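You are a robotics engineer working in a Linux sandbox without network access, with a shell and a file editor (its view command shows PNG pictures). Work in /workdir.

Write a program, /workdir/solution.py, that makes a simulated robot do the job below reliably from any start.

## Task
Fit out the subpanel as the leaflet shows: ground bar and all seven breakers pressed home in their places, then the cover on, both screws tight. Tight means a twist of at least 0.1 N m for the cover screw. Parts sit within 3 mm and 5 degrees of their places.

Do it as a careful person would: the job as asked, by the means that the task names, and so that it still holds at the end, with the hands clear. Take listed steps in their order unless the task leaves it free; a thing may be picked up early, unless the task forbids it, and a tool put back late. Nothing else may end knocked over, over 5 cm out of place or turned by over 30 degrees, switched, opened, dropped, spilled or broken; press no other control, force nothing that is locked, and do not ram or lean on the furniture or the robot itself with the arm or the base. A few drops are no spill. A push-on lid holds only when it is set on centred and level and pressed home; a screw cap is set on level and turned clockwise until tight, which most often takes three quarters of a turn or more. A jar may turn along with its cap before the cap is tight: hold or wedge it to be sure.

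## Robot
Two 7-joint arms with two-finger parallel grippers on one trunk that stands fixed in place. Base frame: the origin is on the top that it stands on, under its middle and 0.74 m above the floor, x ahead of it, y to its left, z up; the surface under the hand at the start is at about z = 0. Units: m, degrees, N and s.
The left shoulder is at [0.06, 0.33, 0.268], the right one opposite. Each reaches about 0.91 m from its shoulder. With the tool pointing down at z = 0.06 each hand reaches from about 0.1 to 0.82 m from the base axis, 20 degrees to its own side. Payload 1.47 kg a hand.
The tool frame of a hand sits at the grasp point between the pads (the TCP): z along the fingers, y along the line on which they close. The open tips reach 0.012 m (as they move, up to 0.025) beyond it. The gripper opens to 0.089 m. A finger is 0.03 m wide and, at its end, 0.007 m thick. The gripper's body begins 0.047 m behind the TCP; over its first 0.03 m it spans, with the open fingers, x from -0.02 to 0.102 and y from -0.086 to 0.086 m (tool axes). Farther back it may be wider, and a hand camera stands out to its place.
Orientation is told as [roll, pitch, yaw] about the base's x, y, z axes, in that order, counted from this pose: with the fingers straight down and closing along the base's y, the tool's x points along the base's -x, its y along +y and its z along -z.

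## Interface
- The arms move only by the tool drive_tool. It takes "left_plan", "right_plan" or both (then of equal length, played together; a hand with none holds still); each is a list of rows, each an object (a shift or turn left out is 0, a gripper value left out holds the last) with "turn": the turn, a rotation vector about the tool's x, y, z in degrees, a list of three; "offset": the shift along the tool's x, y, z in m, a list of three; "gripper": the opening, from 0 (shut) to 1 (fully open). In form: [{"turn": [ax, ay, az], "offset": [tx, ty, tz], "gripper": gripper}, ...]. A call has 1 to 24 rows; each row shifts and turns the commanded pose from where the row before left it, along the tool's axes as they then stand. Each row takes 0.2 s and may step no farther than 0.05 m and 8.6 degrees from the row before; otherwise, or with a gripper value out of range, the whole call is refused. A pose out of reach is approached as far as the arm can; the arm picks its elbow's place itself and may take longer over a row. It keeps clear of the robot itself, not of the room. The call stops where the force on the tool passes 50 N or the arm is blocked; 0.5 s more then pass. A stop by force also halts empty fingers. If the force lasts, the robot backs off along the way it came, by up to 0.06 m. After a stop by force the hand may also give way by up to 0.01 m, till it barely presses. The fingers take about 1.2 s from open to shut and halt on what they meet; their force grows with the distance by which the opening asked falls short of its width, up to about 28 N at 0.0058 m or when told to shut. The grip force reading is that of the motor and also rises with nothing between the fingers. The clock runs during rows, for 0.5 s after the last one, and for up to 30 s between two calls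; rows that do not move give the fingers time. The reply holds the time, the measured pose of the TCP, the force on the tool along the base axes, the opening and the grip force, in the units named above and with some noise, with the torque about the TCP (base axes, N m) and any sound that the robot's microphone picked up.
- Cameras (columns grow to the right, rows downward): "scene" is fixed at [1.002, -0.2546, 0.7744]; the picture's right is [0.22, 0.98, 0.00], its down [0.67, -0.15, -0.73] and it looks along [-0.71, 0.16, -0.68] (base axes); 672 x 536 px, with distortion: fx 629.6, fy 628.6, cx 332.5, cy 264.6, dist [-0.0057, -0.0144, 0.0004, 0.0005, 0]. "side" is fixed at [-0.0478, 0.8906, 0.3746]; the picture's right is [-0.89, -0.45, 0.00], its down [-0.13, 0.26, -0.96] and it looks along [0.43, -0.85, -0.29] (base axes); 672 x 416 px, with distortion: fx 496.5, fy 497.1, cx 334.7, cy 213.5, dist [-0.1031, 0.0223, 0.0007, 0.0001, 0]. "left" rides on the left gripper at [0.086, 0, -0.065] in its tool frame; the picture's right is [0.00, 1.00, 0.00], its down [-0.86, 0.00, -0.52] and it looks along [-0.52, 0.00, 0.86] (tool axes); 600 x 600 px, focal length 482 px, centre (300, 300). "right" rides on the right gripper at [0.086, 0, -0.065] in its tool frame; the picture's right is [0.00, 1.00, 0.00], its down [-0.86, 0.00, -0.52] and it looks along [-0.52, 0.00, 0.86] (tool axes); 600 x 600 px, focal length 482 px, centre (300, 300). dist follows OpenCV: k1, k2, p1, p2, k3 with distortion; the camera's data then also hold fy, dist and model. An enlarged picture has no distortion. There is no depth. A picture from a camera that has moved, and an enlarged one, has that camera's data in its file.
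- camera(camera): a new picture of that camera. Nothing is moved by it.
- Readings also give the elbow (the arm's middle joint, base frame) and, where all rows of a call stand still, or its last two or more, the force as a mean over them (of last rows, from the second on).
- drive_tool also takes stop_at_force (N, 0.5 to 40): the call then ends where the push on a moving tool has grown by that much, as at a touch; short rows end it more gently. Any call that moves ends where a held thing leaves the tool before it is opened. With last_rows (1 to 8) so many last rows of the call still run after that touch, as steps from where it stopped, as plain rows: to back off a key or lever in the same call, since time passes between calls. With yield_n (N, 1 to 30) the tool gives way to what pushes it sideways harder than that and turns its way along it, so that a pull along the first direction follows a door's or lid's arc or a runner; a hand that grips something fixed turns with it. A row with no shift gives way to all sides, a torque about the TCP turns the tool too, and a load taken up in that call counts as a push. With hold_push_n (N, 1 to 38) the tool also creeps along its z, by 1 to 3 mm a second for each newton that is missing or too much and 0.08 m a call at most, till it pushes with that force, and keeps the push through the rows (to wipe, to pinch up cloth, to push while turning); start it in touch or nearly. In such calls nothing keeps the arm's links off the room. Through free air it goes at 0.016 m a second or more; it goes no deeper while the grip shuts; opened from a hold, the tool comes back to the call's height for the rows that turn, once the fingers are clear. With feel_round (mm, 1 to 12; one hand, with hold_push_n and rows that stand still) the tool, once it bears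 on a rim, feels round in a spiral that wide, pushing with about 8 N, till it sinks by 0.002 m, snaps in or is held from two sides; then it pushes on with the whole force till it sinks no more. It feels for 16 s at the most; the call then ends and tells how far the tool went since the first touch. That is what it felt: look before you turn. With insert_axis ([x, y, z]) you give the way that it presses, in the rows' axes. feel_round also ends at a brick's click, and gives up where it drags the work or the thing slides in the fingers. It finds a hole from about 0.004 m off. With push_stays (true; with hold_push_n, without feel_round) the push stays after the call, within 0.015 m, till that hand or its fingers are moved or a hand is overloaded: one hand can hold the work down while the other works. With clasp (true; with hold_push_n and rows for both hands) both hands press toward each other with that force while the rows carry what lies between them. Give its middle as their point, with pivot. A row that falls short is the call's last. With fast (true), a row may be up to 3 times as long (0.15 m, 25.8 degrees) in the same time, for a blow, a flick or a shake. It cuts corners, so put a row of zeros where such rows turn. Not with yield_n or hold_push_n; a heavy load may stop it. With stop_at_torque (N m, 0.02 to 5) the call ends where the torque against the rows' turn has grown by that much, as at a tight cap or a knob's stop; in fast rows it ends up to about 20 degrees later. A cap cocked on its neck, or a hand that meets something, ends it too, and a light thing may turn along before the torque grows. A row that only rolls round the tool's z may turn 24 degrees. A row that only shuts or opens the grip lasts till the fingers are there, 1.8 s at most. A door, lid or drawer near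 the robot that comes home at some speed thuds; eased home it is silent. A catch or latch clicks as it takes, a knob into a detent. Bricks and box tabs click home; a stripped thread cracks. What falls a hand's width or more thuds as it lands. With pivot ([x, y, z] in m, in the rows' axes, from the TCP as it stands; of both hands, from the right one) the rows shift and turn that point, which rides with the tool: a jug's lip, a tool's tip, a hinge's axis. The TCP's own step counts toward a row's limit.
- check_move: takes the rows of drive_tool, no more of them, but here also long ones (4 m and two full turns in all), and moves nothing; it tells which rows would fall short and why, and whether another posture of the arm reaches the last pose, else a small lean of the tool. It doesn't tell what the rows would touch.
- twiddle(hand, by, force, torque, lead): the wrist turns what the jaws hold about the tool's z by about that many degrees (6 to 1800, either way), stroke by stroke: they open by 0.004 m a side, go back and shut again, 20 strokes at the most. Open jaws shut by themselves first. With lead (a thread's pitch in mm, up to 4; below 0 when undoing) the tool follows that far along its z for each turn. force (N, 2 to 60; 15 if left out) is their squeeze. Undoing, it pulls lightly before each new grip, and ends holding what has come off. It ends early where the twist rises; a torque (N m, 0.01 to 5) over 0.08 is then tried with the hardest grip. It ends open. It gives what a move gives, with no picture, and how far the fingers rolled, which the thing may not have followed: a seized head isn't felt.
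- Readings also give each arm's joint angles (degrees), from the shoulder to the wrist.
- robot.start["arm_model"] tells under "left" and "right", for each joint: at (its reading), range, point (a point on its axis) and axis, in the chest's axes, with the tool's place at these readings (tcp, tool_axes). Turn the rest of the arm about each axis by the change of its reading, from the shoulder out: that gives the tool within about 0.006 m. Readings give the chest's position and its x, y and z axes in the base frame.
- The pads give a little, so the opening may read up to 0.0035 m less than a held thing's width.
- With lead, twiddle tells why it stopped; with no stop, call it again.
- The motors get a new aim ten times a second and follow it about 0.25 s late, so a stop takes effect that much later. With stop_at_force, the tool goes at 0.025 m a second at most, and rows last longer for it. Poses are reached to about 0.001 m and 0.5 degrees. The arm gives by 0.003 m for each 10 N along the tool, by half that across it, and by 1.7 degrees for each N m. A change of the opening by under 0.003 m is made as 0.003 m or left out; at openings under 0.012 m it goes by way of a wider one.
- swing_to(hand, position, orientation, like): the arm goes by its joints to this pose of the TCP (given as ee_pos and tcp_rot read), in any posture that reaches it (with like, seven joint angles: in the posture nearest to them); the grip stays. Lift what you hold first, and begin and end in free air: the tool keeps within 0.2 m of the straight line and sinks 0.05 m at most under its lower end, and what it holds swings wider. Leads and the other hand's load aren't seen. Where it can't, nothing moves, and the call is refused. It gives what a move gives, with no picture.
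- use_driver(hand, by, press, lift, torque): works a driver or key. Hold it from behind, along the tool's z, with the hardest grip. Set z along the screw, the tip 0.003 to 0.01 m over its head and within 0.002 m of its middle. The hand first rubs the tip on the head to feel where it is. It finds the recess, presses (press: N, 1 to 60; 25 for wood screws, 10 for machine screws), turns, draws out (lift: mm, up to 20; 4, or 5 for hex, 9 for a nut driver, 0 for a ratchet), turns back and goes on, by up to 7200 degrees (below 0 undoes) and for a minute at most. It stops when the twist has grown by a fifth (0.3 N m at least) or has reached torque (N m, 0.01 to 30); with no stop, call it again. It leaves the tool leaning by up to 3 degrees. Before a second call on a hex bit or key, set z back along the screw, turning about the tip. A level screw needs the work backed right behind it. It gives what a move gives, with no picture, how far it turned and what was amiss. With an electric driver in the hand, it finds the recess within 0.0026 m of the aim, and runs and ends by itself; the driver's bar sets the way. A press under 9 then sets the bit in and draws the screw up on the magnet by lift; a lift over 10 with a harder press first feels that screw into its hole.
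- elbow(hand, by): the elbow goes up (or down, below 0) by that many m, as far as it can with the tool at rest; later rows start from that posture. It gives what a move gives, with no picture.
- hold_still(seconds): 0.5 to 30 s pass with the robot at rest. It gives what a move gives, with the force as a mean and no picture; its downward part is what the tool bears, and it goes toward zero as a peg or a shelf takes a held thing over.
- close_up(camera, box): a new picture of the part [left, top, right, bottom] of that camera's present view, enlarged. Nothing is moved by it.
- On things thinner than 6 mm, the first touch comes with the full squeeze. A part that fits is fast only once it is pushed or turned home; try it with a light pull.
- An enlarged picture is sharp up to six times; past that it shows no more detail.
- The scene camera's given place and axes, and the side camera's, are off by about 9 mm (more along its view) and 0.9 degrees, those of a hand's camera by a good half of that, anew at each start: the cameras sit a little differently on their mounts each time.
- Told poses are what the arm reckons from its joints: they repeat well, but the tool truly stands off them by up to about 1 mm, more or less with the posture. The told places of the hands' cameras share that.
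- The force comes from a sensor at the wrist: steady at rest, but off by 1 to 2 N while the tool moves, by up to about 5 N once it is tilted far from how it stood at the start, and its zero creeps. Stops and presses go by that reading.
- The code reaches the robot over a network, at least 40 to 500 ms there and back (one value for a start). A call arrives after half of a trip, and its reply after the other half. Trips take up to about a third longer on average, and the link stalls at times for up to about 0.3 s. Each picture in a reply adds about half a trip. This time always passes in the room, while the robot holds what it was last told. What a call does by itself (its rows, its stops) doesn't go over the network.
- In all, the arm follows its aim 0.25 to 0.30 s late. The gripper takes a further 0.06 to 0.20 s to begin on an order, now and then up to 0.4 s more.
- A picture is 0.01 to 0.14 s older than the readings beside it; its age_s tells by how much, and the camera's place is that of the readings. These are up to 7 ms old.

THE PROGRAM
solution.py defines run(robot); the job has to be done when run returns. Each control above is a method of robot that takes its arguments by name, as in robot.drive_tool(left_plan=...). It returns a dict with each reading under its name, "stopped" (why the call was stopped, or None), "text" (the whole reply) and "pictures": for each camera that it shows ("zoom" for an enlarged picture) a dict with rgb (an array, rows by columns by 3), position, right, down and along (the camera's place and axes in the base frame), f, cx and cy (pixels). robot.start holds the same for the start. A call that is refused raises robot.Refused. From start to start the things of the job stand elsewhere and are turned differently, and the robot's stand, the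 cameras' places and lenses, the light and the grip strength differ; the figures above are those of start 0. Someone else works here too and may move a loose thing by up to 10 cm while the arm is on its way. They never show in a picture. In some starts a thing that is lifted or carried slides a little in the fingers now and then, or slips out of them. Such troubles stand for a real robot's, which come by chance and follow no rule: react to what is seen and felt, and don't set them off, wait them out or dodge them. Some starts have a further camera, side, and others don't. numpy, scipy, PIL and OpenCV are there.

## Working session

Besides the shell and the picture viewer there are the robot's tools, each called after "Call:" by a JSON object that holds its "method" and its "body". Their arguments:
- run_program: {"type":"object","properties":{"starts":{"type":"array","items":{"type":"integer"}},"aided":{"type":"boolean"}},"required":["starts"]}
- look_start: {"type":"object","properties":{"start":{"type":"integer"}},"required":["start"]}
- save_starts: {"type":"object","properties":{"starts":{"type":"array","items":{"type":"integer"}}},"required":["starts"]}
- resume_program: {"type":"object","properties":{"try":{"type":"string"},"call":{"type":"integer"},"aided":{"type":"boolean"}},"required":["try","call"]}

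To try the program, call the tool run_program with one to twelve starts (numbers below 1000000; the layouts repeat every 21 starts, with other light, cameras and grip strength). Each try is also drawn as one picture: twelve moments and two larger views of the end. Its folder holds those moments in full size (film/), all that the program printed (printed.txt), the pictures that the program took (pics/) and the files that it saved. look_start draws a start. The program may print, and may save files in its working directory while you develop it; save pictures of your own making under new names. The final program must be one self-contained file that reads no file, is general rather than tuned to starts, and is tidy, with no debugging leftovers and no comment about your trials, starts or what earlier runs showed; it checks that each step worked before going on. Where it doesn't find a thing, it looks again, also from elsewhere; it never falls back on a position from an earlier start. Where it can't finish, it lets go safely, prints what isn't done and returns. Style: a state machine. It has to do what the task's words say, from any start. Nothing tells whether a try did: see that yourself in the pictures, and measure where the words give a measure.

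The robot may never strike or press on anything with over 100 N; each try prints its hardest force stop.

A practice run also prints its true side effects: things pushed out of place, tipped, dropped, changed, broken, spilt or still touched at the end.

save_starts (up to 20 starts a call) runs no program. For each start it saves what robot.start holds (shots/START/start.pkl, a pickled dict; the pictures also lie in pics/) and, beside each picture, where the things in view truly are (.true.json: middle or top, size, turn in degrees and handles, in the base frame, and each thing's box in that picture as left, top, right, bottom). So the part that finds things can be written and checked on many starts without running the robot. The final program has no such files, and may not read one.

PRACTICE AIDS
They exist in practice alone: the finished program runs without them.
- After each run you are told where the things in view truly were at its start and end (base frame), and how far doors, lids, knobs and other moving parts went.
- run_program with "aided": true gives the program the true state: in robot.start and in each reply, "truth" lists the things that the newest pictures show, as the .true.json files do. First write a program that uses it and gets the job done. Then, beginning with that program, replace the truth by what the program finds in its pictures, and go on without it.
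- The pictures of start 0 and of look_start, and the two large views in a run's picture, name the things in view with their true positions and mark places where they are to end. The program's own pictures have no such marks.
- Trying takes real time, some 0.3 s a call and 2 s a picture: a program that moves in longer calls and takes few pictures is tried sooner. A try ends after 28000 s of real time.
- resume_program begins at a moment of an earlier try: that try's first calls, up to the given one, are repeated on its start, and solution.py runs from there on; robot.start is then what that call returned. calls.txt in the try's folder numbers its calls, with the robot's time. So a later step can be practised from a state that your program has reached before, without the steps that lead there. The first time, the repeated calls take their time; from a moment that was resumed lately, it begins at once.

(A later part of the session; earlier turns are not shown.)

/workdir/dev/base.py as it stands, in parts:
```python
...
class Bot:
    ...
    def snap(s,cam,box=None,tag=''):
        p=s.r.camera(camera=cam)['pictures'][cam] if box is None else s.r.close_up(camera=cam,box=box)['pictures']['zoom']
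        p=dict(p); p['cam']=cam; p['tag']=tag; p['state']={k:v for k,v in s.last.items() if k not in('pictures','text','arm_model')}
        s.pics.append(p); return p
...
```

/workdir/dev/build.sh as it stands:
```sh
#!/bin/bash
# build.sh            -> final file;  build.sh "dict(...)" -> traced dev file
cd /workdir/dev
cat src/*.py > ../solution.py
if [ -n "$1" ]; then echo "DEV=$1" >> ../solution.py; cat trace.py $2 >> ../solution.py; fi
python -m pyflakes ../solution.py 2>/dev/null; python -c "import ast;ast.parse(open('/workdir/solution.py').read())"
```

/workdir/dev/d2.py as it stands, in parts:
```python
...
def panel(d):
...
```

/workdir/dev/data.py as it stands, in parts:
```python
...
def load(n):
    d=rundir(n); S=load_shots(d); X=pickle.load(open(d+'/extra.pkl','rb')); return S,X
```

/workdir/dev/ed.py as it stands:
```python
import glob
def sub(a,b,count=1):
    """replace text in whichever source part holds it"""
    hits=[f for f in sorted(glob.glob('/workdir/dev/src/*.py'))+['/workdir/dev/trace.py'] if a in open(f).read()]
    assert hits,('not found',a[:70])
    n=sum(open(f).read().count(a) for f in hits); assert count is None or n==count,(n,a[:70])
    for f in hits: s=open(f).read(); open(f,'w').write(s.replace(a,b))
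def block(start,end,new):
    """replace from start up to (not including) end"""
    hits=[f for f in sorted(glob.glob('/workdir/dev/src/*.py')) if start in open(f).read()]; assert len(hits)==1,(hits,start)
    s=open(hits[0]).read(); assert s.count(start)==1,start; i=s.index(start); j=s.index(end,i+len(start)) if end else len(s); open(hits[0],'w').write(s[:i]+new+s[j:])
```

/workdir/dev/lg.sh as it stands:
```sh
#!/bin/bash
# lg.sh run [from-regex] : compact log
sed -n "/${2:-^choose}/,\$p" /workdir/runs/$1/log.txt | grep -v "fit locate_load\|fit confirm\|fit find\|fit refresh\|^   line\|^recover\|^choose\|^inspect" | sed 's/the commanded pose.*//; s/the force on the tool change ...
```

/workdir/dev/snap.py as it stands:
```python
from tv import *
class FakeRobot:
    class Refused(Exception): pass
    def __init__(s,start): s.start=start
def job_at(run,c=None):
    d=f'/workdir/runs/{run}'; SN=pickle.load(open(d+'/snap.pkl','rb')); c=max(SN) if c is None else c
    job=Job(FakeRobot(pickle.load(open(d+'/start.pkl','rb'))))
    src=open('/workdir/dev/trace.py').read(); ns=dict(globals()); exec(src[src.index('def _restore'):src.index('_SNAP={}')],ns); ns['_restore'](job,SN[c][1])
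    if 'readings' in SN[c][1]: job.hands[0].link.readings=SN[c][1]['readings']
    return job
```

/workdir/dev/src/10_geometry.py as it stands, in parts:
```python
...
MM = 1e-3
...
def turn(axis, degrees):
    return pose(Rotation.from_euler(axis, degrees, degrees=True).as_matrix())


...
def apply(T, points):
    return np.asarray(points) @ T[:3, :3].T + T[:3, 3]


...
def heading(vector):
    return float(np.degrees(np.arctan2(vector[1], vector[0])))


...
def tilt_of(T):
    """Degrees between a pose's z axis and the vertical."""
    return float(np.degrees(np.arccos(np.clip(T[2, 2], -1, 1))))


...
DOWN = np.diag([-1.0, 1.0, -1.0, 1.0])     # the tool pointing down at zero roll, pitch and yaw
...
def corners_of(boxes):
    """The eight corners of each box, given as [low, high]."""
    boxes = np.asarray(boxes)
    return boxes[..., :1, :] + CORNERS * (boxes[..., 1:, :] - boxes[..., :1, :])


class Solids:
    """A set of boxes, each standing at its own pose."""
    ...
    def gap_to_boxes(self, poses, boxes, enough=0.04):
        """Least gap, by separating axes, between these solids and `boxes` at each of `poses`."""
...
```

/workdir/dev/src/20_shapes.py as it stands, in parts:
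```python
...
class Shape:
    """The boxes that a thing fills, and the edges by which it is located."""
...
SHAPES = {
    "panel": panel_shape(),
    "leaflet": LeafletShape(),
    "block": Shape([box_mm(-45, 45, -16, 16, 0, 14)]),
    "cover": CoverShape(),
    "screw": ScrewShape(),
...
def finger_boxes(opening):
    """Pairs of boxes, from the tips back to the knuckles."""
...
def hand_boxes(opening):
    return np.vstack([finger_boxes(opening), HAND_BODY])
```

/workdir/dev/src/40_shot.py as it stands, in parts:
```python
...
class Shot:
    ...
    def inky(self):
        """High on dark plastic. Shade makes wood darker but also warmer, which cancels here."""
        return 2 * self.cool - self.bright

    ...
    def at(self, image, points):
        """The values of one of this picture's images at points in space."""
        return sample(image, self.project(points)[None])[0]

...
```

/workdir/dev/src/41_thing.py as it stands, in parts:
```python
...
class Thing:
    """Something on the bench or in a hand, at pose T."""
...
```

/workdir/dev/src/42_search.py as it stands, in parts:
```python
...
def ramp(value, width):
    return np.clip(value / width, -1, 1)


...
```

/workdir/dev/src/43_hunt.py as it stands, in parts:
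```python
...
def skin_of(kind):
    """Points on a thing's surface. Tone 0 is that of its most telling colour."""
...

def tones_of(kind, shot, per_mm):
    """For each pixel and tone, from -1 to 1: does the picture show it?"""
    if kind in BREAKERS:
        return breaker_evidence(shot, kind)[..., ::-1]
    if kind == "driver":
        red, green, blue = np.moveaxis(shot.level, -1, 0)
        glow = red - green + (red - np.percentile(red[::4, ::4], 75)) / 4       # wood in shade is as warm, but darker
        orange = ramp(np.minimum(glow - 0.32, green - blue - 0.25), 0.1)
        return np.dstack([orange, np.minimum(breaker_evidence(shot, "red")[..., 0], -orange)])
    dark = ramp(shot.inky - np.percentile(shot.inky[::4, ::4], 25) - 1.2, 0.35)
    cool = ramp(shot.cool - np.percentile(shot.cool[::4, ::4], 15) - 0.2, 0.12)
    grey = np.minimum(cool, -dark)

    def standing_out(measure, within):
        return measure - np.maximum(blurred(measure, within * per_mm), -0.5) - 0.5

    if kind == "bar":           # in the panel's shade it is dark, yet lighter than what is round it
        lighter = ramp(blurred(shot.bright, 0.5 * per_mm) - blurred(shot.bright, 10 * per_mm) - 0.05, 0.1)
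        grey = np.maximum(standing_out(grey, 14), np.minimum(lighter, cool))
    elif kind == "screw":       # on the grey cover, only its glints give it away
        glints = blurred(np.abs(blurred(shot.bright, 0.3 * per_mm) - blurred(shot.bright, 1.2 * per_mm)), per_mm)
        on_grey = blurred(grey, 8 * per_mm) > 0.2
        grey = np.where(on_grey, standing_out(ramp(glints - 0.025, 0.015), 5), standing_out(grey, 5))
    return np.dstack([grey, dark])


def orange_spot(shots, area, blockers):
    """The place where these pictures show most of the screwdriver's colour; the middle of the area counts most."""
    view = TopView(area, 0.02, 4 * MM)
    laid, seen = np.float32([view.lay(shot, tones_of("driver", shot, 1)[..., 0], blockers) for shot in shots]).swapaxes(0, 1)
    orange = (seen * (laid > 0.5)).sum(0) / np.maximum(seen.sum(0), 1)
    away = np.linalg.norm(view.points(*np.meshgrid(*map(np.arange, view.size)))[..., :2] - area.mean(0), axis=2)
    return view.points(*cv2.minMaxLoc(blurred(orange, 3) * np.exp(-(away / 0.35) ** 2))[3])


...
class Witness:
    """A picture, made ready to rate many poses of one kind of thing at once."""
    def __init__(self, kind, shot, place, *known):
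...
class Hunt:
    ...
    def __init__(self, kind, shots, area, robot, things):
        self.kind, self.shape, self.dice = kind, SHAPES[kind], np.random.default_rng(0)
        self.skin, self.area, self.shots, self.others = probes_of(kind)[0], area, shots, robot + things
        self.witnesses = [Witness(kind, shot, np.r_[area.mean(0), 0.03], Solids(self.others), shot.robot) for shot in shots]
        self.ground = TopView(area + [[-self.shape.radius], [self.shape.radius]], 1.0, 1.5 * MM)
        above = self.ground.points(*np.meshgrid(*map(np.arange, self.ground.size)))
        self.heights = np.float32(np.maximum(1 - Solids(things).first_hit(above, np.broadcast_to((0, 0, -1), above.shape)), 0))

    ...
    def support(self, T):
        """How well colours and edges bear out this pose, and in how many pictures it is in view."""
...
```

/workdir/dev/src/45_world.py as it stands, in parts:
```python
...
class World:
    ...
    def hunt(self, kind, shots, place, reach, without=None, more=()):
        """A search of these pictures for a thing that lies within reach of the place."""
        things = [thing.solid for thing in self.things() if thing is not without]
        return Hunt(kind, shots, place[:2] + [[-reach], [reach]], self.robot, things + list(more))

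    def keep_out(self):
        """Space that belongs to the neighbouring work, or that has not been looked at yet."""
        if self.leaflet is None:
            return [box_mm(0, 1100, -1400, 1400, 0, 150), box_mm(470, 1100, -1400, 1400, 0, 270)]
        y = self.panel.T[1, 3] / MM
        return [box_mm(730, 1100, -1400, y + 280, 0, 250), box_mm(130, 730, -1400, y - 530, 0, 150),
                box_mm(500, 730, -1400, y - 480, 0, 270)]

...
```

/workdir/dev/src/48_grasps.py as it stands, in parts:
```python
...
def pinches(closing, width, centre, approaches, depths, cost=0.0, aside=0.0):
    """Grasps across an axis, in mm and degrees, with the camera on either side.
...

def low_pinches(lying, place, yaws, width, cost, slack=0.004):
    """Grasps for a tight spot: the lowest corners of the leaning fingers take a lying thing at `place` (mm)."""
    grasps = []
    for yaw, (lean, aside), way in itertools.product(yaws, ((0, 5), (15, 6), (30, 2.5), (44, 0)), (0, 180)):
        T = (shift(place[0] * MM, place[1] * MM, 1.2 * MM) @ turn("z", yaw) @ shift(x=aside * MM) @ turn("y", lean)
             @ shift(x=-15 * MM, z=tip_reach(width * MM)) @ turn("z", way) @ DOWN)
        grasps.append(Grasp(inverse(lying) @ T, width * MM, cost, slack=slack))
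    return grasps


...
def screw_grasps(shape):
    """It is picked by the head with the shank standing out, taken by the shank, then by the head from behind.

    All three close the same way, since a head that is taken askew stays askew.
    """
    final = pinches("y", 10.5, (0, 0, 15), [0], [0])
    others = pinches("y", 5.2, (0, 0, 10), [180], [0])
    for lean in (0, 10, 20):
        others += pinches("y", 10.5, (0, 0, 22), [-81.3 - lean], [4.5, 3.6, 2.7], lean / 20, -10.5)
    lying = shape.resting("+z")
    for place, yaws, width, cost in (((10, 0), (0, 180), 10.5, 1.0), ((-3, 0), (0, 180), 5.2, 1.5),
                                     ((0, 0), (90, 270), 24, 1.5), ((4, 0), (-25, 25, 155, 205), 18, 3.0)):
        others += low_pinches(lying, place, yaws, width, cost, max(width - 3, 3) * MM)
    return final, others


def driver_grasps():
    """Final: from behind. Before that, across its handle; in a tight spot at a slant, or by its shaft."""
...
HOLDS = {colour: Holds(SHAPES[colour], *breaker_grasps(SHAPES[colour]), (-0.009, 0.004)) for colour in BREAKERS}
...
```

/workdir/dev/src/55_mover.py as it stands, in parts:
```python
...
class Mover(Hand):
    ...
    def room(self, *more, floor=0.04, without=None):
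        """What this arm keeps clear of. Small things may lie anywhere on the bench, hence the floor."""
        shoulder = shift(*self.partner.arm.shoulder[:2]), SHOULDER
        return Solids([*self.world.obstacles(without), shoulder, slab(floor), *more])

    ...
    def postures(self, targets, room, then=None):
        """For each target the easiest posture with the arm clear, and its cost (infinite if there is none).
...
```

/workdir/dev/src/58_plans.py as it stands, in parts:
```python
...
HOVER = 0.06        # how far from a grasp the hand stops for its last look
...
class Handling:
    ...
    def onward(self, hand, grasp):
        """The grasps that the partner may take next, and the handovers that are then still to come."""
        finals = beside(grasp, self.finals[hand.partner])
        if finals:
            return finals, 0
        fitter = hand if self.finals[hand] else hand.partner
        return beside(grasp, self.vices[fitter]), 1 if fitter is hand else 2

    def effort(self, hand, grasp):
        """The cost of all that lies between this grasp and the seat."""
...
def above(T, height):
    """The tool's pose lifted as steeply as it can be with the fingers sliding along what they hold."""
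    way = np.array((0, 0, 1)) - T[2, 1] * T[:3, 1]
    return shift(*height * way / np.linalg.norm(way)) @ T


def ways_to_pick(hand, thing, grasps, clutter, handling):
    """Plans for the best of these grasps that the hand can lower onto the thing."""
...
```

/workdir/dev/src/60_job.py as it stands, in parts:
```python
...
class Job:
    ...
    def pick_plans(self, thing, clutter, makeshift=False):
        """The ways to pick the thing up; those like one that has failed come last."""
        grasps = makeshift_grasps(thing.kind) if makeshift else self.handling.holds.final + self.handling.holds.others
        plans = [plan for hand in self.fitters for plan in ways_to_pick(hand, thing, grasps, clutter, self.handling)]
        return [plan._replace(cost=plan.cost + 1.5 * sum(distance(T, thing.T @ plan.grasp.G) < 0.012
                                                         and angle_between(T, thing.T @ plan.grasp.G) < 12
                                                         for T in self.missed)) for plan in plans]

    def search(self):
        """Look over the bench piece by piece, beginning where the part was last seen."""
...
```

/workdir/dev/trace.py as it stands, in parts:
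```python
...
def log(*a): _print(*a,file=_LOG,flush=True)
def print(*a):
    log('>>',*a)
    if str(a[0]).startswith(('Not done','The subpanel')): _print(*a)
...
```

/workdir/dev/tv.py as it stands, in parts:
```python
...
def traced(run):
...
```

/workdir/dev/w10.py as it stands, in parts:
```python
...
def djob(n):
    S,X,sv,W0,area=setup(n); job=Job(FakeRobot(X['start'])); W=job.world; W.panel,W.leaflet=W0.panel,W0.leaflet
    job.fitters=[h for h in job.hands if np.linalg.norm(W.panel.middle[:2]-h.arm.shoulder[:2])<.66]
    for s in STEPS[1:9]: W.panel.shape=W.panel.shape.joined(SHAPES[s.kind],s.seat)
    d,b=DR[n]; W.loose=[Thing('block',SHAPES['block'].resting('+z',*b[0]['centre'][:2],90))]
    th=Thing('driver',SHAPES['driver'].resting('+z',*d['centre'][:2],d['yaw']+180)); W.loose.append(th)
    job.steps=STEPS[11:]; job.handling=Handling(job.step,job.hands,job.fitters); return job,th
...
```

```bash
cd /workdir; sed -n 174,269p dev/src/43_hunt.py; cd dev; cat xs.py | head -12; python xs.py 041_start79 4 400 571 573 575 639 642 644 823 826
```

```text
LEAST_RATING = {"screw": (0.3, 0.36), "bar": (0.15, 0.6), "cover": (0.0, 0.5)}        # of colours and of edges
FLAT = np.array((1, 1, 0, 0, 0, 1))     # the steps that leave a thing lying as it does


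class Hunt:
    """A random search of an area for the pose of a thing that several pictures bear out best."""

    def __init__(self, kind, shots, area, robot, things):
        self.kind, self.shape, self.dice = kind, SHAPES[kind], np.random.default_rng(0)
        self.skin, self.area, self.shots, self.others = probes_of(kind)[0], area, shots, robot + things
        self.witnesses = [Witness(kind, shot, np.r_[area.mean(0), 0.03], Solids(self.others), shot.robot) for shot in shots]
        self.ground = TopView(area + [[-self.shape.radius], [self.shape.radius]], 1.0, 1.5 * MM)
        above = self.ground.points(*np.meshgrid(*map(np.arange, self.ground.size)))
        self.heights = np.float32(np.maximum(1 - Solids(things).first_hit(above, np.broadcast_to((0, 0, -1), above.shape)), 0))

    def level_under(self, points):
        """The height of the bench, or of what is known to stand on it."""
        return sample(self.heights, (points[..., :2] - self.ground.origin[:2]) / self.ground.cell + 0.5)

    def rate(self, poses):
        points = self.skin[:, :3] @ poses[:, :3, :3].transpose(0, 2, 1) + poses[:, None, :3, 3]
        sunk = np.clip((self.level_under(points) - points[..., 2]) / (4 * MM) - 0.5, 0, 1).mean(1)
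        return np.mean([witness.rate(poses)[:, :2].sum(1) for witness in self.witnesses], axis=0) - 3 * sunk

    def telling_points(self, poses):
        """For each pose, the way from its origin to some point of the telling colour."""
        return np.einsum("nij,nj->ni", poses[:, :3, :3], self.dice.choice(self.skin[self.skin[:, 6] == 0, :3], len(poses)))

    def anyhow(self, count=20000):
        """Poses, turned at random, that have a point of the telling colour where most pictures show that."""
        places = self.dice.uniform(np.r_[self.area[0], 0], np.r_[self.area[1], 0.05], (400, 1000, 3))
        places[..., 2] *= min(self.shape.radius / 0.03, 2.0)
        places[..., 2] += self.level_under(places)
        votes = np.mean([witness.lookup(witness.tones, apply(inverse(witness.camera), places))[..., 0]
                         for witness in self.witnesses], axis=0)
        chance = np.exp(7 * votes.ravel().astype(float))
        angles = self.dice.uniform((0, np.cos(np.radians(self.shape.steepest)), 0), (2 * np.pi, 1, 2 * np.pi), (count, 3))
        angles[:, 1] = np.arccos(angles[:, 1])
        poses = np.tile(np.eye(4), (count, 1, 1))
        poses[:, :3, :3] = Rotation.from_euler("ZYZ", angles).as_matrix()
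        poses[:, :3, 3] = self.dice.choice(places.reshape(-1, 3), count, p=chance / chance.sum()) - self.telling_points(poses)
        return poses

    def climb(self, poses, free=1):
        """Let the poses take random steps uphill, ever fewer of them on ever sharper pictures. Gives the best."""
        size = min(self.shape.radius / 0.05, 1.5)
        for count, blur, rounds in ((600, 8, 12), (250, 4, 25), (80, 2, 50), (25, 1, 80)):
            for witness in self.witnesses:
                witness.focus(blur * size)
            scores = np.concatenate([self.rate(poses[k:k + 2000]) for k in range(0, len(poses), 2000)])
            best = np.argsort(-scores)[:count]
            poses, scores, count = poses[best], scores[best], len(best)
            for _ in range(rounds):
                steps = self.dice.normal(size=(count, 6)) * self.dice.uniform(0.1, 1, (count, 1)) ** 2 * free * blur * size * MM
                pivots, tried = self.telling_points(poses), poses.copy()
                spins = Rotation.from_rotvec(3 * steps[:, 3:] / self.shape.radius).as_matrix()
                tried[:, :3, :3] = spins @ poses[:, :3, :3]
                tried[:, :3, 3] += 1.5 * steps[:, :3] + pivots - np.einsum("nij,nj->ni", spins, pivots)
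                rated = self.rate(tried)
                better = rated > scores
                poses[better], scores[better] = tried[better], rated[better]
        return self.shape.plain(poses[scores.argmax()])

    def polish(self, T, free=1):
        """The best pose near this one, or None if the pictures don't bear that out."""
        T = self.climb(np.repeat(self.shape.lookalikes(T) if free is not FLAT else [T], 20, axis=0), free)
        if self.kind != "screw":
            sigma = spread(4, 4, 4, 5, 5, 5) * np.maximum(free, 0.01)
            T = fit(self.shape, T, self.shots, sigma, radii=WIDE if self.kind == "cover" else NEAR, others=self.others)[0]
        colours, edges, views = self.support(T)
        least = LEAST_RATING.get(self.kind, (0.48, 0.5))
        return T if colours > least[0] and edges > least[1] and views > 0.4 * min(len(self.shots), 3) else None

    def support(self, T):
        """How well colours and edges bear out this pose, and in how many pictures it is in view."""
        for witness in self.witnesses:
            witness.focus(min(self.shape.radius / 0.05, 1.0))
        poses = np.array([T @ shift(z=z) for z in (0, -0.02, 0.02)])
        (colours, edges, views), *beyond = sum(witness.rate(poses) for witness in self.witnesses)
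        if self.kind == "screw":        # a piece of a screwdriver's shaft would go on at one end
            colours -= max(beyond[0][0], beyond[1][0])
        return colours / max(views, 0.1), edges / max(views, 0.1), views

    def find(self):
        """The thing, or None. If it nearly rests on something level, it is taken to do so."""
        attempts = (self.polish(self.climb(self.anyhow())) for _ in range(3))
        T = next((T for T in attempts if T is not None), None)
        if T is None:
            return None
        thing = Thing(self.kind, T)
        rest = raised(self.shape.settled(T), float(self.level_under(apply(T, self.skin[None, :, :3])).max()))
        if np.abs(apply(rest, self.skin[:, :3]) - apply(T, self.skin[:, :3])).max() < 1.9 * MM:
            thing.T = rest if self.kind == "screw" else best_fit(self.shape, self.shape.lookalikes(rest), self.shots, self.others)[0]
        thing.settle(self.shots, self.others)
        return thing

"""xs.py run [cols size]: sheet of all traced pictures"""
from tv import *
run=glob.glob(f'/workdir/runs/{sys.argv[1]}*')[0].split('/')[-1]; get,S,F=traced(run)
cs=[int(a) for a in sys.argv[4:]] or [s['call'] for s in S]
ims=[overlay(get(c)[0],[],900/get(c)[0].size[0],.7) for c in cs]; sheet(ims,cols=int(sys.argv[2]),size=int(sys.argv[3]),items=cs)
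```

View /workdir/v/a.png

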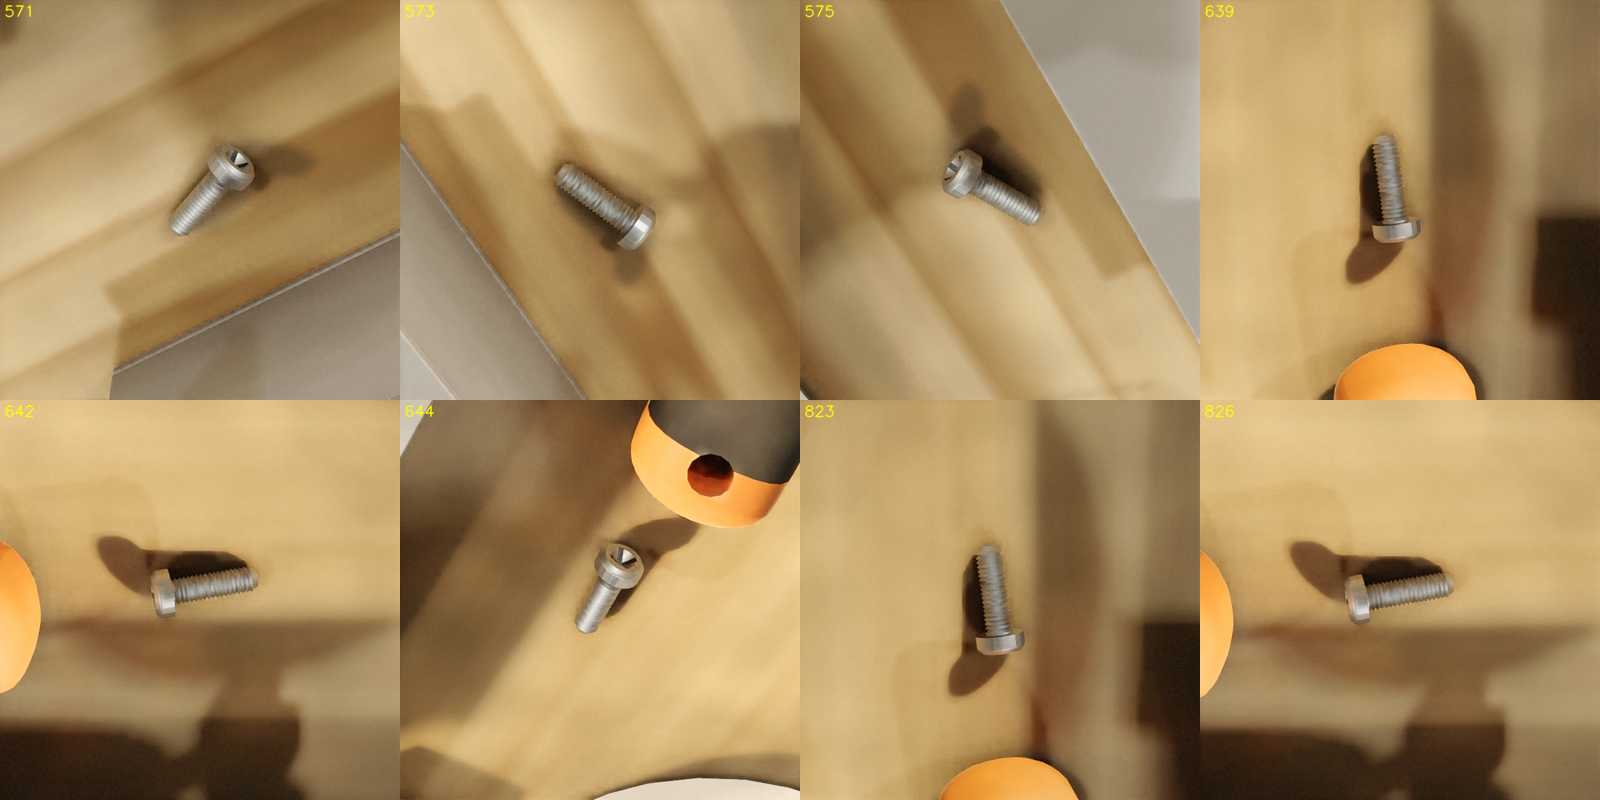

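```bash
cd /workdir/dev; cat > y3.py <<'EOF'
from snap import *
import re,sys
def cases(kind,runs):
    for d in runs:
        run=d.split('/')[-1]; SN=pickle.load(open(d+'/snap.pkl','rb')); get,S,F=traced(run); seen=set()
        H=[f for f in F if f[4]=='hunt' and f[1]==kind]; L=[l for l in open(d+'/log.txt') if l.startswith(f'   polish {kind}')]
        for f,l in zip(H,L):
            cs=eval(re.search(r'pics(\[.*?\])',l)[1]); c=max(k for k in SN if k<cs[0])
            if tuple(cs) in seen or len(cs)<2: continue
            seen.add(tuple(cs)); yield run,get,cs,c,SN[c],f[3],' ok ' in l
if __name__=='__main__':
    for run,get,cs,c,sn,T,ok in cases('screw',sorted(glob.glob('/workdir/runs/041*')+glob.glob('/workdir/runs/029*'))):
        if sn[0]!='examine': continue
        s=get(cs[0])[0]; P=apply(T,skin_of('screw')[:,:3]); P=P[P[:,2]>np.median(P[:,2])]
        f=lambda im,p:np.median(s.at(im,P))-np.percentile(im[::4,::4],p)
        print(run[:3]+run[9:],cs[0],ok,(apply(T,SHAPES['screw'].middle)*1000).round(),f"inky {f(s.inky,25):.2f} cool {f(s.cool,15):.2f} bright {f(s.bright,75):.2f} abs cool {np.median(s.at(s.cool,P)):.2f}")
EOF
python y3.py 2>&1 | cut -c1-110
```

```text
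02921 477 True [477.  36.   7.] inky 1.03 cool 0.49 bright -0.51 abs cool -0.36
02921 504 True [417. 196.   5.] inky 0.89 cool 0.34 bright -0.27 abs cool -0.42
02921 576 True [262. 106.   5.] inky 0.76 cool 0.46 bright -0.37 abs cool -0.34
02921 605 True [291. 201.   5.] inky 0.88 cool 0.35 bright -0.61 abs cool -0.36
02922 517 True [289. 419.   5.] inky 0.69 cool 0.43 bright -0.29 abs cool -0.26
02922 584 True [304.  57.   3.] inky 0.84 cool 0.52 bright -0.31 abs cool -0.22
02922 607 True [291. -10.   4.] inky 0.52 cool 0.33 bright -0.09 abs cool -0.04
02923 545 True [527. 674.   4.] inky 0.76 cool 0.38 bright -0.40 abs cool -0.36
02923 605 True [138. 437.   3.] inky 1.00 cool 0.44 bright -0.76 abs cool -0.35
02923 632 True [191. 626.   3.] inky 0.82 cool 0.40 bright -0.69 abs cool -0.30
02925 500 True [418. 723.   5.] inky 0.69 cool 0.45 bright -0.27 abs cool -0.03
02925 569 True [474. 602.   5.] inky 0.82 cool 0.48 bright -0.48 abs cool -0.21
02929 532 True [131. 624.   4.] inky 0.65 cool 0.45 bright -0.37 abs cool -0.08
02929 589 True [398. 523.   5.] inky 0.66 cool 0.48 bright -0.40 abs cool -0.12
02932 459 True [478.  39.   5.] inky 1.03 cool 0.56 bright -0.47 abs cool -0.39
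02932 537 True [129. 165.   4.] inky 0.91 cool 0.37 bright -0.28 abs cool -0.46
02938 558 True [ 62. 636.   4.] inky 0.85 cool 0.42 bright -0.32 abs cool -0.33
02938 620 True [236. 611.   4.] inky 0.79 cool 0.53 bright -0.47 abs cool -0.31
02938 644 True [289. 702.   4.] inky 0.77 cool 0.32 bright -0.36 abs cool -0.39
04163 544 True [476.  36.   4.] inky 0.95 cool 0.52 bright -0.18 abs cool -0.31
04163 577 True [410. 201.   5.] inky 0.93 cool 0.40 bright -0.25 abs cool -0.35
04163 626 True [262. 107.   8.] inky 0.58 cool 0.30 bright -0.16 abs cool -0.44
04163 645 True [262. 106.   7.] inky 0.46 cool 0.29 bright -0.17 abs cool -0.46
04163 661 False [272.  69.  67.] inky 1.28 cool 0.31 bright -1.10 abs cool -0.43
04163 678 False [258.  71.  77.] inky 1.28 cool 0.11 bright -1.49 abs cool -0.64
04163 729 True [435. 357.   5.] inky 0.99 cool 0.44 bright -0.32 abs cool -0.34
04163 796 True [262. 106.   4.] inky 0.74 cool 0.41 bright -0.27 abs cool -0.33
04163 824 True [288. 200.   3.] inky 0.88 cool 0.32 bright -0.59 abs cool -0.34
04164 553 True [289. 419.   3.] inky 0.65 cool 0.54 bright -0.23 abs cool -0.25
04164 623 True [305.  56.   3.] inky 0.94 cool 0.47 bright -0.32 abs cool -0.34
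04164 654 True [289. -11.   2.] inky 0.66 cool 0.42 bright -0.19 abs cool -0.18
04165 593 True [527. 674.   4.] inky 0.87 cool 0.42 bright -0.38 abs cool -0.45
04165 666 True [138. 437.   4.] inky 0.92 cool 0.49 bright -0.58 abs cool -0.38
04165 692 True [200. 631.   4.] inky 0.57 cool 0.31 bright -0.45 abs cool -0.45
04168 630 True [346. 821.   5.] inky 0.62 cool 0.24 bright -0.34 abs cool -0.31
04168 695 True [281. 275.   5.] inky 0.78 cool 0.46 bright -0.24 abs cool -0.25
04168 708 True [281. 275.   5.] inky 0.72 cool 0.35 bright -0.25 abs cool -0.20
04168 732 True [291. 190.   5.] inky 0.63 cool 0.29 bright -0.26 abs cool -0.23
04172 567 True [138. 207.   4.] inky 1.04 cool 0.41 bright -0.46 abs cool -0.42
04172 592 True [200. 120.   4.] inky 0.86 cool 0.48 bright -0.08 abs cool -0.30
04172 661 True [455. 447.   4.] inky 0.90 cool 0.64 bright -0.48 abs cool -0.30
04172 668 True [454. 446.   4.] inky 0.92 cool 0.71 bright -0.32 abs cool -0.23
04172 675 True [454. 446.   4.] inky 0.87 cool 0.47 bright -0.41 abs cool -0.44
04172 682 True [455. 446.   4.] inky 0.92 cool 0.69 bright -0.34 abs cool -0.25
04172 689 True [455. 446.   4.] inky 0.88 cool 0.46 bright -0.42 abs cool -0.44
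04172 696 True [454. 446.   5.] inky 0.92 cool 0.69 bright -0.33 abs cool -0.26
04172 703 True [454. 446.   5.] inky 0.87 cool 0.45 bright -0.43 abs cool -0.45
04172 710 True [454. 446.   4.] inky 0.90 cool 0.71 bright -0.29 abs cool -0.23
04172 717 True [454. 446.   5.] inky 0.89 cool 0.44 bright -0.47 abs cool -0.46
04172 724 True [454. 446.   5.] inky 0.90 cool 0.63 bright -0.30 abs cool -0.30
04176 633 True [241.  68.   3.] inky 0.96 cool 0.56 bright -0.69 abs cool -0.31
04176 660 True [292. 299.   4.] inky 0.78 cool 0.40 bright -0.32 abs cool -0.27
04176 736 True [98. 37.  3.] inky 0.74 cool 0.54 bright -0.12 abs cool -0.18
04176 768 True [ 202. -182.    4.] inky 0.68 cool 0.20 bright -0.40 abs cool -0.29
04179 571 False [409. 329.   4.] inky 1.11 cool 0.73 bright -0.24 abs cool -0.27
04179 583 False [409. 329.   4.] inky 1.23 cool 0.50 bright -0.51 abs cool -0.49
04179 639 False [172. 223.   8.] inky 0.45 cool 0.20 bright -0.45 abs cool -0.77
04179 689 False [202. -12.   9.] inky -0.03 cool -0.01 bright -0.13 abs cool -0.69
04179 716 False [ 213. -278.   11.] inky -0.03 cool 0.09 bright 0.02 abs cool -0.63
04179 823 True [145. 238.   3.] inky 1.09 cool 0.33 bright -0.54 abs cool -0.63
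04179 867 False [409. 329.   4.] inky 1.19 cool 0.50 bright -0.55 abs cool -0.49
04179 879 False [409. 329.   4.] inky 1.18 cool 0.51 bright -0.53 abs cool -0.48
04179 897 True [230. 501.   7.] inky 0.58 cool 0.25 bright -0.31 abs cool -0.40
04179 914 False [231. 503.   8.] inky 0.17 cool 0.25 bright -0.06 abs cool -0.48
04182 611 True [431. 318.   4.] inky 1.03 cool 0.34 bright -0.70 abs cool -0.48
04182 686 True [167. 550.   4.] inky 0.46 cool 0.26 bright -0.32 abs cool -0.35
```

```bash
cd /workdir/dev; cat > y4.py <<'EOF'
from y3 import *
import lib
src=open('src/43_hunt.py').read(); a=src.index('def tones_of'); b=src.index('def orange_spot'); code=src[a:b]
G=Witness.__init__.__globals__; res={}
for run,get,cs,c,sn,T,ok in cases('screw',sorted(glob.glob('/workdir/runs/041*')+glob.glob('/workdir/runs/029*'))):
    if run.endswith('72') and cs[0]>670: continue
    job=job_at(run,c) if 0 else None
    W=World([np.array((.06,.33,.268)),np.array((.06,-.33,.268))]); d=sn[1]; W.panel=Thing('panel',d['panel'][0]); W.panel.shape=Shape(d['panel'][1],[d['panel'][2]]); W.leaflet=Thing('leaflet',d['leaflet'])
    m=apply(T,SHAPES['screw'].middle); shots=[get(k)[0] for k in cs]; row=[]
    for th in (1.2,1.6,2.0):
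        exec(code.replace('25) - 1.2',f'25) - {th}'),G); row.append(W.hunt('screw',shots,m,.03).support(T))
    true=ok and not(run.endswith('79') and cs[0]==683) or (run.endswith('79') and abs(m[0]-.409)+abs(m[1]-.329)<.004)
    res.setdefault((sn[0]=='examine',true),[]).append([r[0] for r in row]+[row[0][1]])
for k,v in res.items():
    v=np.array(v); v=v if k[1] else v[v[:,3]>.3]
    print(k,len(v)); print(np.round(np.percentile(v,(0,5,25,50,75,95,100),axis=0).T,2).tolist())
EOF
time python y4.py
```

```text
(True, True) 52
[[0.05, 0.11, 0.48, 0.59, 0.76, 0.97, 1.09], [0.37, 0.45, 0.67, 0.78, 0.9, 1.09, 1.11], [0.45, 0.52, 0.67, 0.79, 0.9, 1.1, 1.11], [0.4, 0.47, 0.55, 0.57, 0.62, 0.65, 0.66]]
(False, True) 7
[[0.72, 0.72, 0.73, 0.77, 0.81, 0.9, 0.93], [0.74, 0.74, 0.76, 0.83, 0.85, 0.97, 1.02], [0.74, 0.74, 0.76, 0.83, 0.85, 0.97, 1.02], [0.33, 0.34, 0.38, 0.42, 0.43, 0.47, 0.49]]
(True, False) 4
[[-0.03, 0.01, 0.15, 0.36, 0.5, 0.51, 0.51], [-0.19, -0.08, 0.33, 0.5, 0.52, 0.55, 0.56], [-0.25, -0.14, 0.31, 0.5, 0.52, 0.55, 0.55], [0.3, 0.3, 0.31, 0.36, 0.43, 0.45, 0.46]]
(False, False) 16
[[-0.21, -0.11, -0.02, 0.1, 0.25, 0.71, 0.8], [-0.21, -0.11, -0.01, 0.09, 0.22, 0.7, 0.8], [-0.21, -0.11, -0.01, 0.07, 0.23, 0.7, 0.8], [0.31, 0.31, 0.34, 0.39, 0.52, 0.62, 0.63]]
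real	6m9.593s
user	6m4.073s
sys	0m4.939s
```

```bash
cd /workdir/dev; python - <<'EOF'
from ed import *
sub('''    dark = ramp(shot.inky - np.percentile(shot.inky[::4, ::4], 25) - 1.2, 0.35)
''','''    dark = ramp(shot.inky - np.percentile(shot.inky[::4, ::4], 25) - (1.9 if kind == "screw" else 1.2), 0.35)
''')
EOF
grep -n "def finger_boxes" -A34 src/20_shapes.py | cut -c1-170; cat > y5.py <<'EOF'
from snap import *
job=job_at('041_start72',666); SN=pickle.load(open('/workdir/runs/041_start72/snap.pkl','rb')); print(SN[666][0])
th=job.target; hand=job.fitters[0]; W=job.world; print(th.middle*1000,th.T[:3,2],W.leaflet.T[:3,3]*1000,len(job.clutter))
names={'panel':[W.panel.solid],'leaf':[W.leaflet.solid],'keep':[(np.eye(4),W.keep_out())]}
for g in HOLDS['screw'].final+HOLDS['screw'].others:
    T=th.T@g.G; lean=tilt_of(T@DOWN)
    if lean>50: continue
    low=apply(T,corners_of(finger_boxes(g.width)[:4]))[...,2].min()
    way=np.array([above(T,h) for h in (1.2*MM,.01,.03,.06)]); gaps={k:round(Solids(v).gap_to_boxes(way,hand_boxes(g.opening-.007),.02).min()*1000,1) for k,v in names.items()}
    if min(gaps.values())>-4: print(g.width,round(lean),'cam',round(heading(T[:3,0])),'low',round(low*1000,1),gaps,hand.postures([above(T,HOVER)],hand.room(floor=0),[T])[1])
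EOF
python y5.py
```

```text
299:def finger_boxes(opening):
300-    """Pairs of boxes, from the tips back to the knuckles."""
301-    w, tip = opening / 2 / MM, tip_reach(opening) / MM
302-    right = [box_mm(-15, 15, w, w + 7, tip - 7.5, tip), box_mm(-15, 15, w, w + 14, tip - 42, tip - 7.5),
303-             box_mm(-16, 16, w, w + 23, tip - 50, tip - 42), box_mm(-16, 16, w - 5, w + 33, tip - 58, tip - 50),
304-             box_mm(-17, 17, 10, w + 45, -95, tip - 58)]
305-    return np.array([side for box in right for side in (box, box[::-1] * (0, -1, 0) + box * (1, 0, 1))])
306-
307-
308-HAND_BODY = np.array([box_mm(-26, 26, -48, 48, -77, -47), box_mm(-38, 38, -52, 52, -155, -77),
309-                      box_mm(-56, -20, -20, 20, -118, -70), box_mm(68, 104, -17, 17, -92, -52),
310-                      box_mm(30, 75, -6, 6, -128, -80), box_mm(-46, 46, -56, 56, -215, -155)])
311-
312-
313-def hand_boxes(opening):
314-    return np.vstack([finger_boxes(opening), HAND_BODY])
315-
316-
examine
[454.63 446.62   4.25] [-0.47 -0.87  0.15] [502.56 251.41   0.  ] 0
0.005200000000000001 44 cam -118 low 1.2 {'panel': np.float64(-1.4), 'leaf': np.float64(-1.0), 'keep': np.float64(20.0)} [0.44]
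0.005200000000000001 44 cam 62 low 1.2 {'panel': np.float64(-1.4), 'leaf': np.float64(-1.0), 'keep': np.float64(20.0)} [0.28]
0.024 0 cam 152 low 1.2 {'panel': np.float64(-3.1), 'leaf': np.float64(8.4), 'keep': np.float64(20.0)} [0.56]
```

```bash
cd /workdir/dev; python - <<'EOF'
from ed import *
sub('''def low_pinches(lying, place, yaws, width, cost, slack=0.004):''','''LEANS = ((0, 5), (15, 6), (30, 2.5), (44, 0))       # degrees, and by how many mm the fingers then reach past the place


def low_pinches(lying, place, yaws, width, cost, slack=0.004, leans=LEANS):''')
sub('''itertools.product(yaws, ((0, 5), (15, 6), (30, 2.5), (44, 0)), (0, 180))''','''itertools.product(yaws, leans, (0, 180))''')
sub('''        others += low_pinches(lying, place, yaws, width, cost, max(width - 3, 3) * MM)
''','''        others += low_pinches(lying, place, yaws, width, cost, max(width - 3, 3) * MM)
    for askew in (30, 45, 60, 75):
        width = 24 * np.sin(np.radians(askew)) + 8.2 * np.cos(np.radians(askew))
        others += low_pinches(lying, (0, 0), (askew, -askew, 180 + askew, 180 - askew), width, 2.5, (width - 3) * MM, ((0, 13), (8, 10)))
''')
EOF
cat >> y5.py <<'EOF'
P=sorted(job.pick_plans(th,[]),key=lambda p:p.cost); print([(round(p.cost,1),round(p.grasp.width*1000),p.grasp.play) for p in P[:6]])
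H=job.handling
print([(round(g.width*1000),g.cost,len(H.onward(hand,g)[0])) for g in H.holds.others if H.onward(hand,g)[0]])
EOF
./build.sh; python y5.py | tail -2; cd ..; dev/lg.sh 041_start65 "Done: far screw in" | grep -v "fit polish\|locate_load\|^   feel" | head -24 | cut -c1-150; cat dev/w10.py | head -30
```

```text
[(np.float64(11.7), 25, 0.014), (np.float64(12.3), 25, 0.014), (np.float64(12.6), 25, 0.014), (np.float64(13.4), 25, 0.007), (np.float64(14.0), 25, 0.007), (np.float64(14.4), 25, 0.007)]
[(10, 0.0, 2), (10, 0.0, 2), (10, 0.3, 2), (10, 0.3, 2), (10, 0.6, 2), (10, 0.6, 2), (10, 0.5, 1), (10, 0.5, 2), (10, 0.8, 1), (10, 0.8, 2), (10, 1.1, 1), (10, 1.1, 2), (10, 1.0, 2), (10, 1.3, 2), (10, 1.6, 2), (10, 1.0, 2), (10, 1.0, 2)]
>> Done: far screw in its hole.
search call 754 t 1245
   polish driver pics[756, 758, 760] ok [0.93, 0.68, 2.86] at [217.  287.4  11.4] tilt 86
examine call 760 t 1269
   polish driver pics[762, 764, 766] ok [0.94, 0.7, 2.84] at [216.9 287.   10.6] tilt 86
pick call 767 t 1287
>> Setback: there is no way to pick up the screwdriver.
examine call 767 t 1287
   polish driver pics[769, 771, 773] ok [0.92, 0.7, 2.83] at [216.9 287.4   9.9] tilt 86
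pick call 774 t 1310
   fit pick driver pic778 share 0.70 d[-0.7  1.8  0. ] a0.1
   close_on left driver 6.3/6.0 at [210.3 248.   31.4] lean 29 G [-21.7   3.4  63.2] r[-0. 66. -9.] F[-0.3  0.3  0.5]
regrip call 782 t 1334
   [786] swing_to left {} ['heard: thud', 'stopped (left hand): the held thing left the tool; 
>> Setback: the left arm was stopped on its way: stopped (left hand): the held thing left the tool; 
search call 786 t 1341
   polish driver pics[789, 791, 793] ok [0.9, 0.72, 3.0] at [457.2 137.4  10.3] tilt 87
examine call 793 t 1355
   polish driver pics[795, 797, 799] ok [0.92, 0.71, 3.0] at [457.5 138.1  10.2] tilt 86
pick call 800 t 1372
   fit pick driver pic803 share 0.69 d[-1.5 -1.5  0. ] a0.0
   close_on left driver 33.3/32.0 at [413.3  76.5  25.1] lean 0 G [ -8.6   0.  176.5] r[180.  -86.4   0. ] F[-0.1  0.3  0.1]
regrip call 807 t 1397
   REFUSED 812 swing_to {'hand': 'right', 'position': [0.137, -0.047, 0.695], 'orientation': [122.239, -12.11, -63.847], 'like': [68.99, -64.105, 17.0
from v6 import *
from snap import FakeRobot
import time
DR=pickle.load(open('dr.pkl','rb'))
def djob(n):
    S,X,sv,W0,area=setup(n); job=Job(FakeRobot(X['start'])); W=job.world; W.panel,W.leaflet=W0.panel,W0.leaflet
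    job.fitters=[h for h in job.hands if np.linalg.norm(W.panel.middle[:2]-h.arm.shoulder[:2])<.66]
    for s in STEPS[1:9]: W.panel.shape=W.panel.shape.joined(SHAPES[s.kind],s.seat)
    d,b=DR[n]; W.loose=[Thing('block',SHAPES['block'].resting('+z',*b[0]['centre'][:2],90))]
    th=Thing('driver',SHAPES['driver'].resting('+z',*d['centre'][:2],d['yaw']+180)); W.loose.append(th)
    job.steps=STEPS[11:]; job.handling=Handling(job.step,job.hands,job.fitters); return job,th
if __name__=='__main__':
  for n in range(21):
    job,th=djob(n); out=[]
    for h in job.hands:
        P=sorted(ways_to_pick(h,th,HOLDS['driver'].others,[],job.handling),key=lambda p:p.cost)
        out.append(f"{h.name[0]}{'*' if h in job.fitters else ' '} {len(P):3d} "+(f"{P[0].cost:4.1f} {(apply(P[0].grasp.G,(0,0,tip_reach(.032)))*1000).round()} {(th.T@P[0].grasp.G)[:3,2].round(1)}" if P else '')+f" fin {min([g.cost for g in job.handling.finals[h]],default=-1):.1f}")
    print(n,(th.middle*1000).round()[:2],' | '.join(out))
```

```bash
cd /workdir/dev; time python w10.py 2>&1 | cut -c1-150; python - <<'EOF'
from snap import *
job=job_at('041_start65',767); th=job.target; W=job.world; print(th.T[:3,3]*1000,th.T[:3,2],th.T[:3,0],len(job.clutter),[(t.kind,(t.middle*1000).round()) for t in W.loose])
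job=job_at('041_start65',774); th=job.target; print(th.T[:3,3]*1000,th.T[:3,2],th.T[:3,0])
EOF
```

```text
0 [ 215. -126.] l*  92  2.8 [  5.  -1. 139.] [ 0.2  0.  -1. ] fin 0.2 | r* 117  3.4 [  5.  -1. 139.] [ 0.2  0.  -1. ] fin 0.2
1 [206. 143.] l*  94  5.7 [  4.   1. 177.] [-0.3  0.1 -1. ] fin 0.4 | r*  57  3.2 [  9.  -1. 138.] [ 0.1  0.1 -1. ] fin -1.0
2 [217. 289.] l*   6 11.1 [ 1. -0. 73.] [ 0.2  0.5 -0.9] fin 0.1 | r    0  fin -1.0
3 [ 215. -102.] l*  58  3.5 [  4.  -1. 140.] [ 0.3  0.2 -0.9] fin 0.2 | r*  68  3.7 [  5.  -1. 139.] [ 0.3 -0.  -1. ] fin 0.2
4 [172. 348.] l*  53  6.2 [  1.  -0. 176.] [ 0.1 -0.5 -0.9] fin 0.1 | r    0  fin -1.0
5 [211. 378.] l*  30  6.1 [  1.  -0. 176.] [ 0.2 -0.5 -0.8] fin 0.1 | r    0  fin -1.0
6 [201. 297.] l*  19  8.5 [  1.  -0. 176.] [ 0.1 -0.5 -0.9] fin 0.1 | r    4  9.0 [ 4.  1. 74.] [-0.1  0.3 -1. ] fin -1.0
7 [ 218. -115.] l*  48  3.6 [  5.  -1. 139.] [ 0.3 -0.  -1. ] fin 0.2 | r*  52  3.9 [  5.  -1. 139.] [ 0.3 -0.  -1. ] fin 0.2
8 [174. 249.] l*  64  8.4 [ 1.  0. 73.] [-0.1  0.5 -0.9] fin 0.1 | r   18  5.7 [ 5.  1. 73.] [-0.3  0.  -1. ] fin -1.0
9 [206. 282.] l*   6  9.8 [  0.  -0. 176.] [ 0.2 -0.6 -0.8] fin 0.1 | r    0  fin -1.0
10 [220. -46.] l*  87  3.5 [  5.  -1. 139.] [ 0.3  0.  -1. ] fin 0.2 | r*  79  3.6 [  5.  -1. 139.] [ 0.3  0.  -1. ] fin 0.1
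11 [ 223. -119.] l*  38  3.7 [  5.  -1. 139.] [ 0.3  0.  -1. ] fin 0.2 | r*  51  4.1 [  5.  -1. 139.] [ 0.3  0.  -1. ] fin 0.2
12 [ 164. -135.] l* 117  2.0 [  9.   0. 138.] [-0.  0. -1.] fin 0.2 | r* 121  2.6 [  9.   0. 138.] [-0.  0. -1.] fin 0.2
13 [195. -36.] l* 142  2.3 [  5.   0. 139.] [ 0.  0. -1.] fin 0.2 | r* 127  2.3 [  5.   0. 139.] [ 0.  0. -1.] fin 0.1
14 [ 215. -147.] l*  72  2.9 [  5.  -1. 139.] [ 0.2  0.  -1. ] fin 0.2 | r*  82  3.7 [  5.  -1. 139.] [ 0.2  0.  -1. ] fin 0.1
15 [220. 366.] l*  16  6.6 [  1.  -0. 176.] [ 0.3 -0.5 -0.8] fin 0.1 | r    0  fin -1.0
16 [159.  99.] l*  88  5.8 [  4.  -1. 177.] [ 0.1  0.3 -1. ] fin 3.3 | r*  63  6.9 [  5.  -1. 139.] [ 0.3  0.  -1. ] fin -1.0
17 [147. 451.] l* 103  4.8 [  4.   0. 175.] [-0.  -0.3 -1. ] fin 0.1 | r    0  fin -1.0
18 [176. 396.] l*  48  5.6 [  4.  -1. 175.] [ 0.1 -0.3 -0.9] fin 0.1 | r    0  fin -1.0
19 [178.  99.] l* 106  3.9 [  4.   0. 140.] [ 0.1  0.2 -1. ] fin 0.3 | r* 126  2.4 [  5.   0. 139.] [ 0. -0. -1.] fin 0.7
20 [160. 196.] l*  85  6.6 [  4.   1. 177.] [-0.3  0.2 -0.9] fin 0.4 | r*  40  4.9 [  1.   0. 139.] [-0.3  0.5 -0.9] fin -1.0
[208.13 185.95   2.57] [0.09 0.99 0.08] [ 0.01  0.08 -1.  ] 0 [('block', array([208., 468.,   7.])), ('driver', array([217., 287.,  10.]))]
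[209.17 185.52   5.76] [0.08 0.99 0.06] [ 0.01  0.06 -1.  ]
real	1m25.883s
user	1m25.308s
sys	0m0.634s
```

```bash
cd /workdir/dev; python - <<'EOF'
from ed import *
sub('''        if np.abs(apply(rest, self.skin[:, :3]) - apply(T, self.skin[:, :3])).max() < 1.9 * MM:''','''        if np.abs(apply(rest, self.skin[:, :3]) - apply(T, self.skin[:, :3])).max() < (5 if self.kind == "driver" else 1.9) * MM:''')
EOF
cat > y6.py <<'EOF'
from w10 import *
for n in (2,9,6):
    job,th=djob(n); h=job.hands[0]; out=[]
    for z,w in ((116,28),(139,32),(158,32),(176,32),(196,32),(73,6),(45,6)):
        for sl in (-40,-50,-60,-71,-86.4,-101,-112,-122,-132):
            gs=[g._replace(G=turn('z',r)@g.G) for g in pinches('y',w,(0,0,z),[sl],[5,2,0,-2,-4]) for r in (0,-6,6,-12,12,-18,18)]
            P=sorted(ways_to_pick(h,th,gs,[],job.handling),key=lambda p:p.cost)
            if P: p=P[0]; out.append((round(p.cost,1),z,sl,len(P),round(job.handling.effort(h,p.grasp),1),round(p.grasp.cost/.3),round(apply(th.T@p.grasp.G,corners_of(finger_boxes(.032)[:2]))[...,2].min()*1000),p.grasp.play))
    print(n,[tuple(map(float,o)) for o in sorted(out)[:9]])
EOF
time python y6.py; grep -n "driver" src/20_shapes.py | head; sed -n "$(grep -n 'def driver' src/20_shapes.py | cut -d: -f1),+22p" src/20_shapes.py
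```

```text
2 [(6.4, 45.0, -112.0, 36.0, 4.0, 3.0, 2.0, 0.014), (6.5, 45.0, -122.0, 16.0, 4.3, 4.0, 1.0, 0.014), (7.4, 73.0, -122.0, 12.0, 4.3, 4.0, -2.0, 0.014), (7.5, 45.0, -101.0, 28.0, 4.0, 3.0, 7.0, 0.014), (7.6, 45.0, -132.0, 4.0, 4.3, 4.0, 1.0, 0.014), (7.9, 73.0, -112.0, 20.0, 4.3, 4.0, 5.0, 0.014), (8.5, 73.0, -101.0, 14.0, 3.7, 2.0, 7.0, 0.014), (8.8, 196.0, -60.0, 18.0, 4.3, 4.0, 10.0, 0.014), (10.4, 176.0, -50.0, 4.0, 3.7, 2.0, 1.0, 0.007)]
9 [(6.1, 45.0, -112.0, 36.0, 4.0, 3.0, 2.0, 0.014), (6.4, 45.0, -122.0, 16.0, 4.3, 4.0, 1.0, 0.014), (6.6, 45.0, -101.0, 44.0, 3.7, 2.0, 3.0, 0.014), (6.8, 73.0, -122.0, 12.0, 4.3, 4.0, -2.0, 0.014), (6.8, 73.0, -112.0, 38.0, 3.7, 2.0, -1.0, 0.014), (6.9, 196.0, -50.0, 51.0, 3.4, 1.0, 3.0, 0.014), (7.4, 196.0, -40.0, 19.0, 3.7, 2.0, 1.0, 0.014), (7.6, 196.0, -60.0, 26.0, 4.0, 3.0, 13.0, 0.014), (7.7, 73.0, -101.0, 32.0, 4.0, 3.0, 9.0, 0.014)]
6 [(5.9, 45.0, -112.0, 48.0, 3.7, 2.0, 0.0, 0.014), (6.2, 45.0, -122.0, 24.0, 4.0, 3.0, 2.0, 0.014), (6.2, 73.0, -122.0, 52.0, 3.7, 2.0, 2.0, 0.014), (6.6, 73.0, -132.0, 16.0, 4.0, 3.0, 1.0, 0.014), (6.7, 45.0, -101.0, 40.0, 3.4, 1.0, 1.0, 0.014), (6.7, 73.0, -112.0, 40.0, 3.4, 1.0, 2.0, 0.014), (6.9, 45.0, -132.0, 4.0, 4.3, 4.0, 1.0, 0.014), (7.2, 196.0, -60.0, 42.0, 3.4, 1.0, 3.0, 0.014), (7.2, 196.0, -50.0, 18.0, 3.7, 2.0, 3.0, 0.014)]
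281:    "driver": DriverShape(),
real	0m49.256s
user	0m49.027s
sys	0m0.412s
sed: -e expression #1, char 1: unknown command: ','
```

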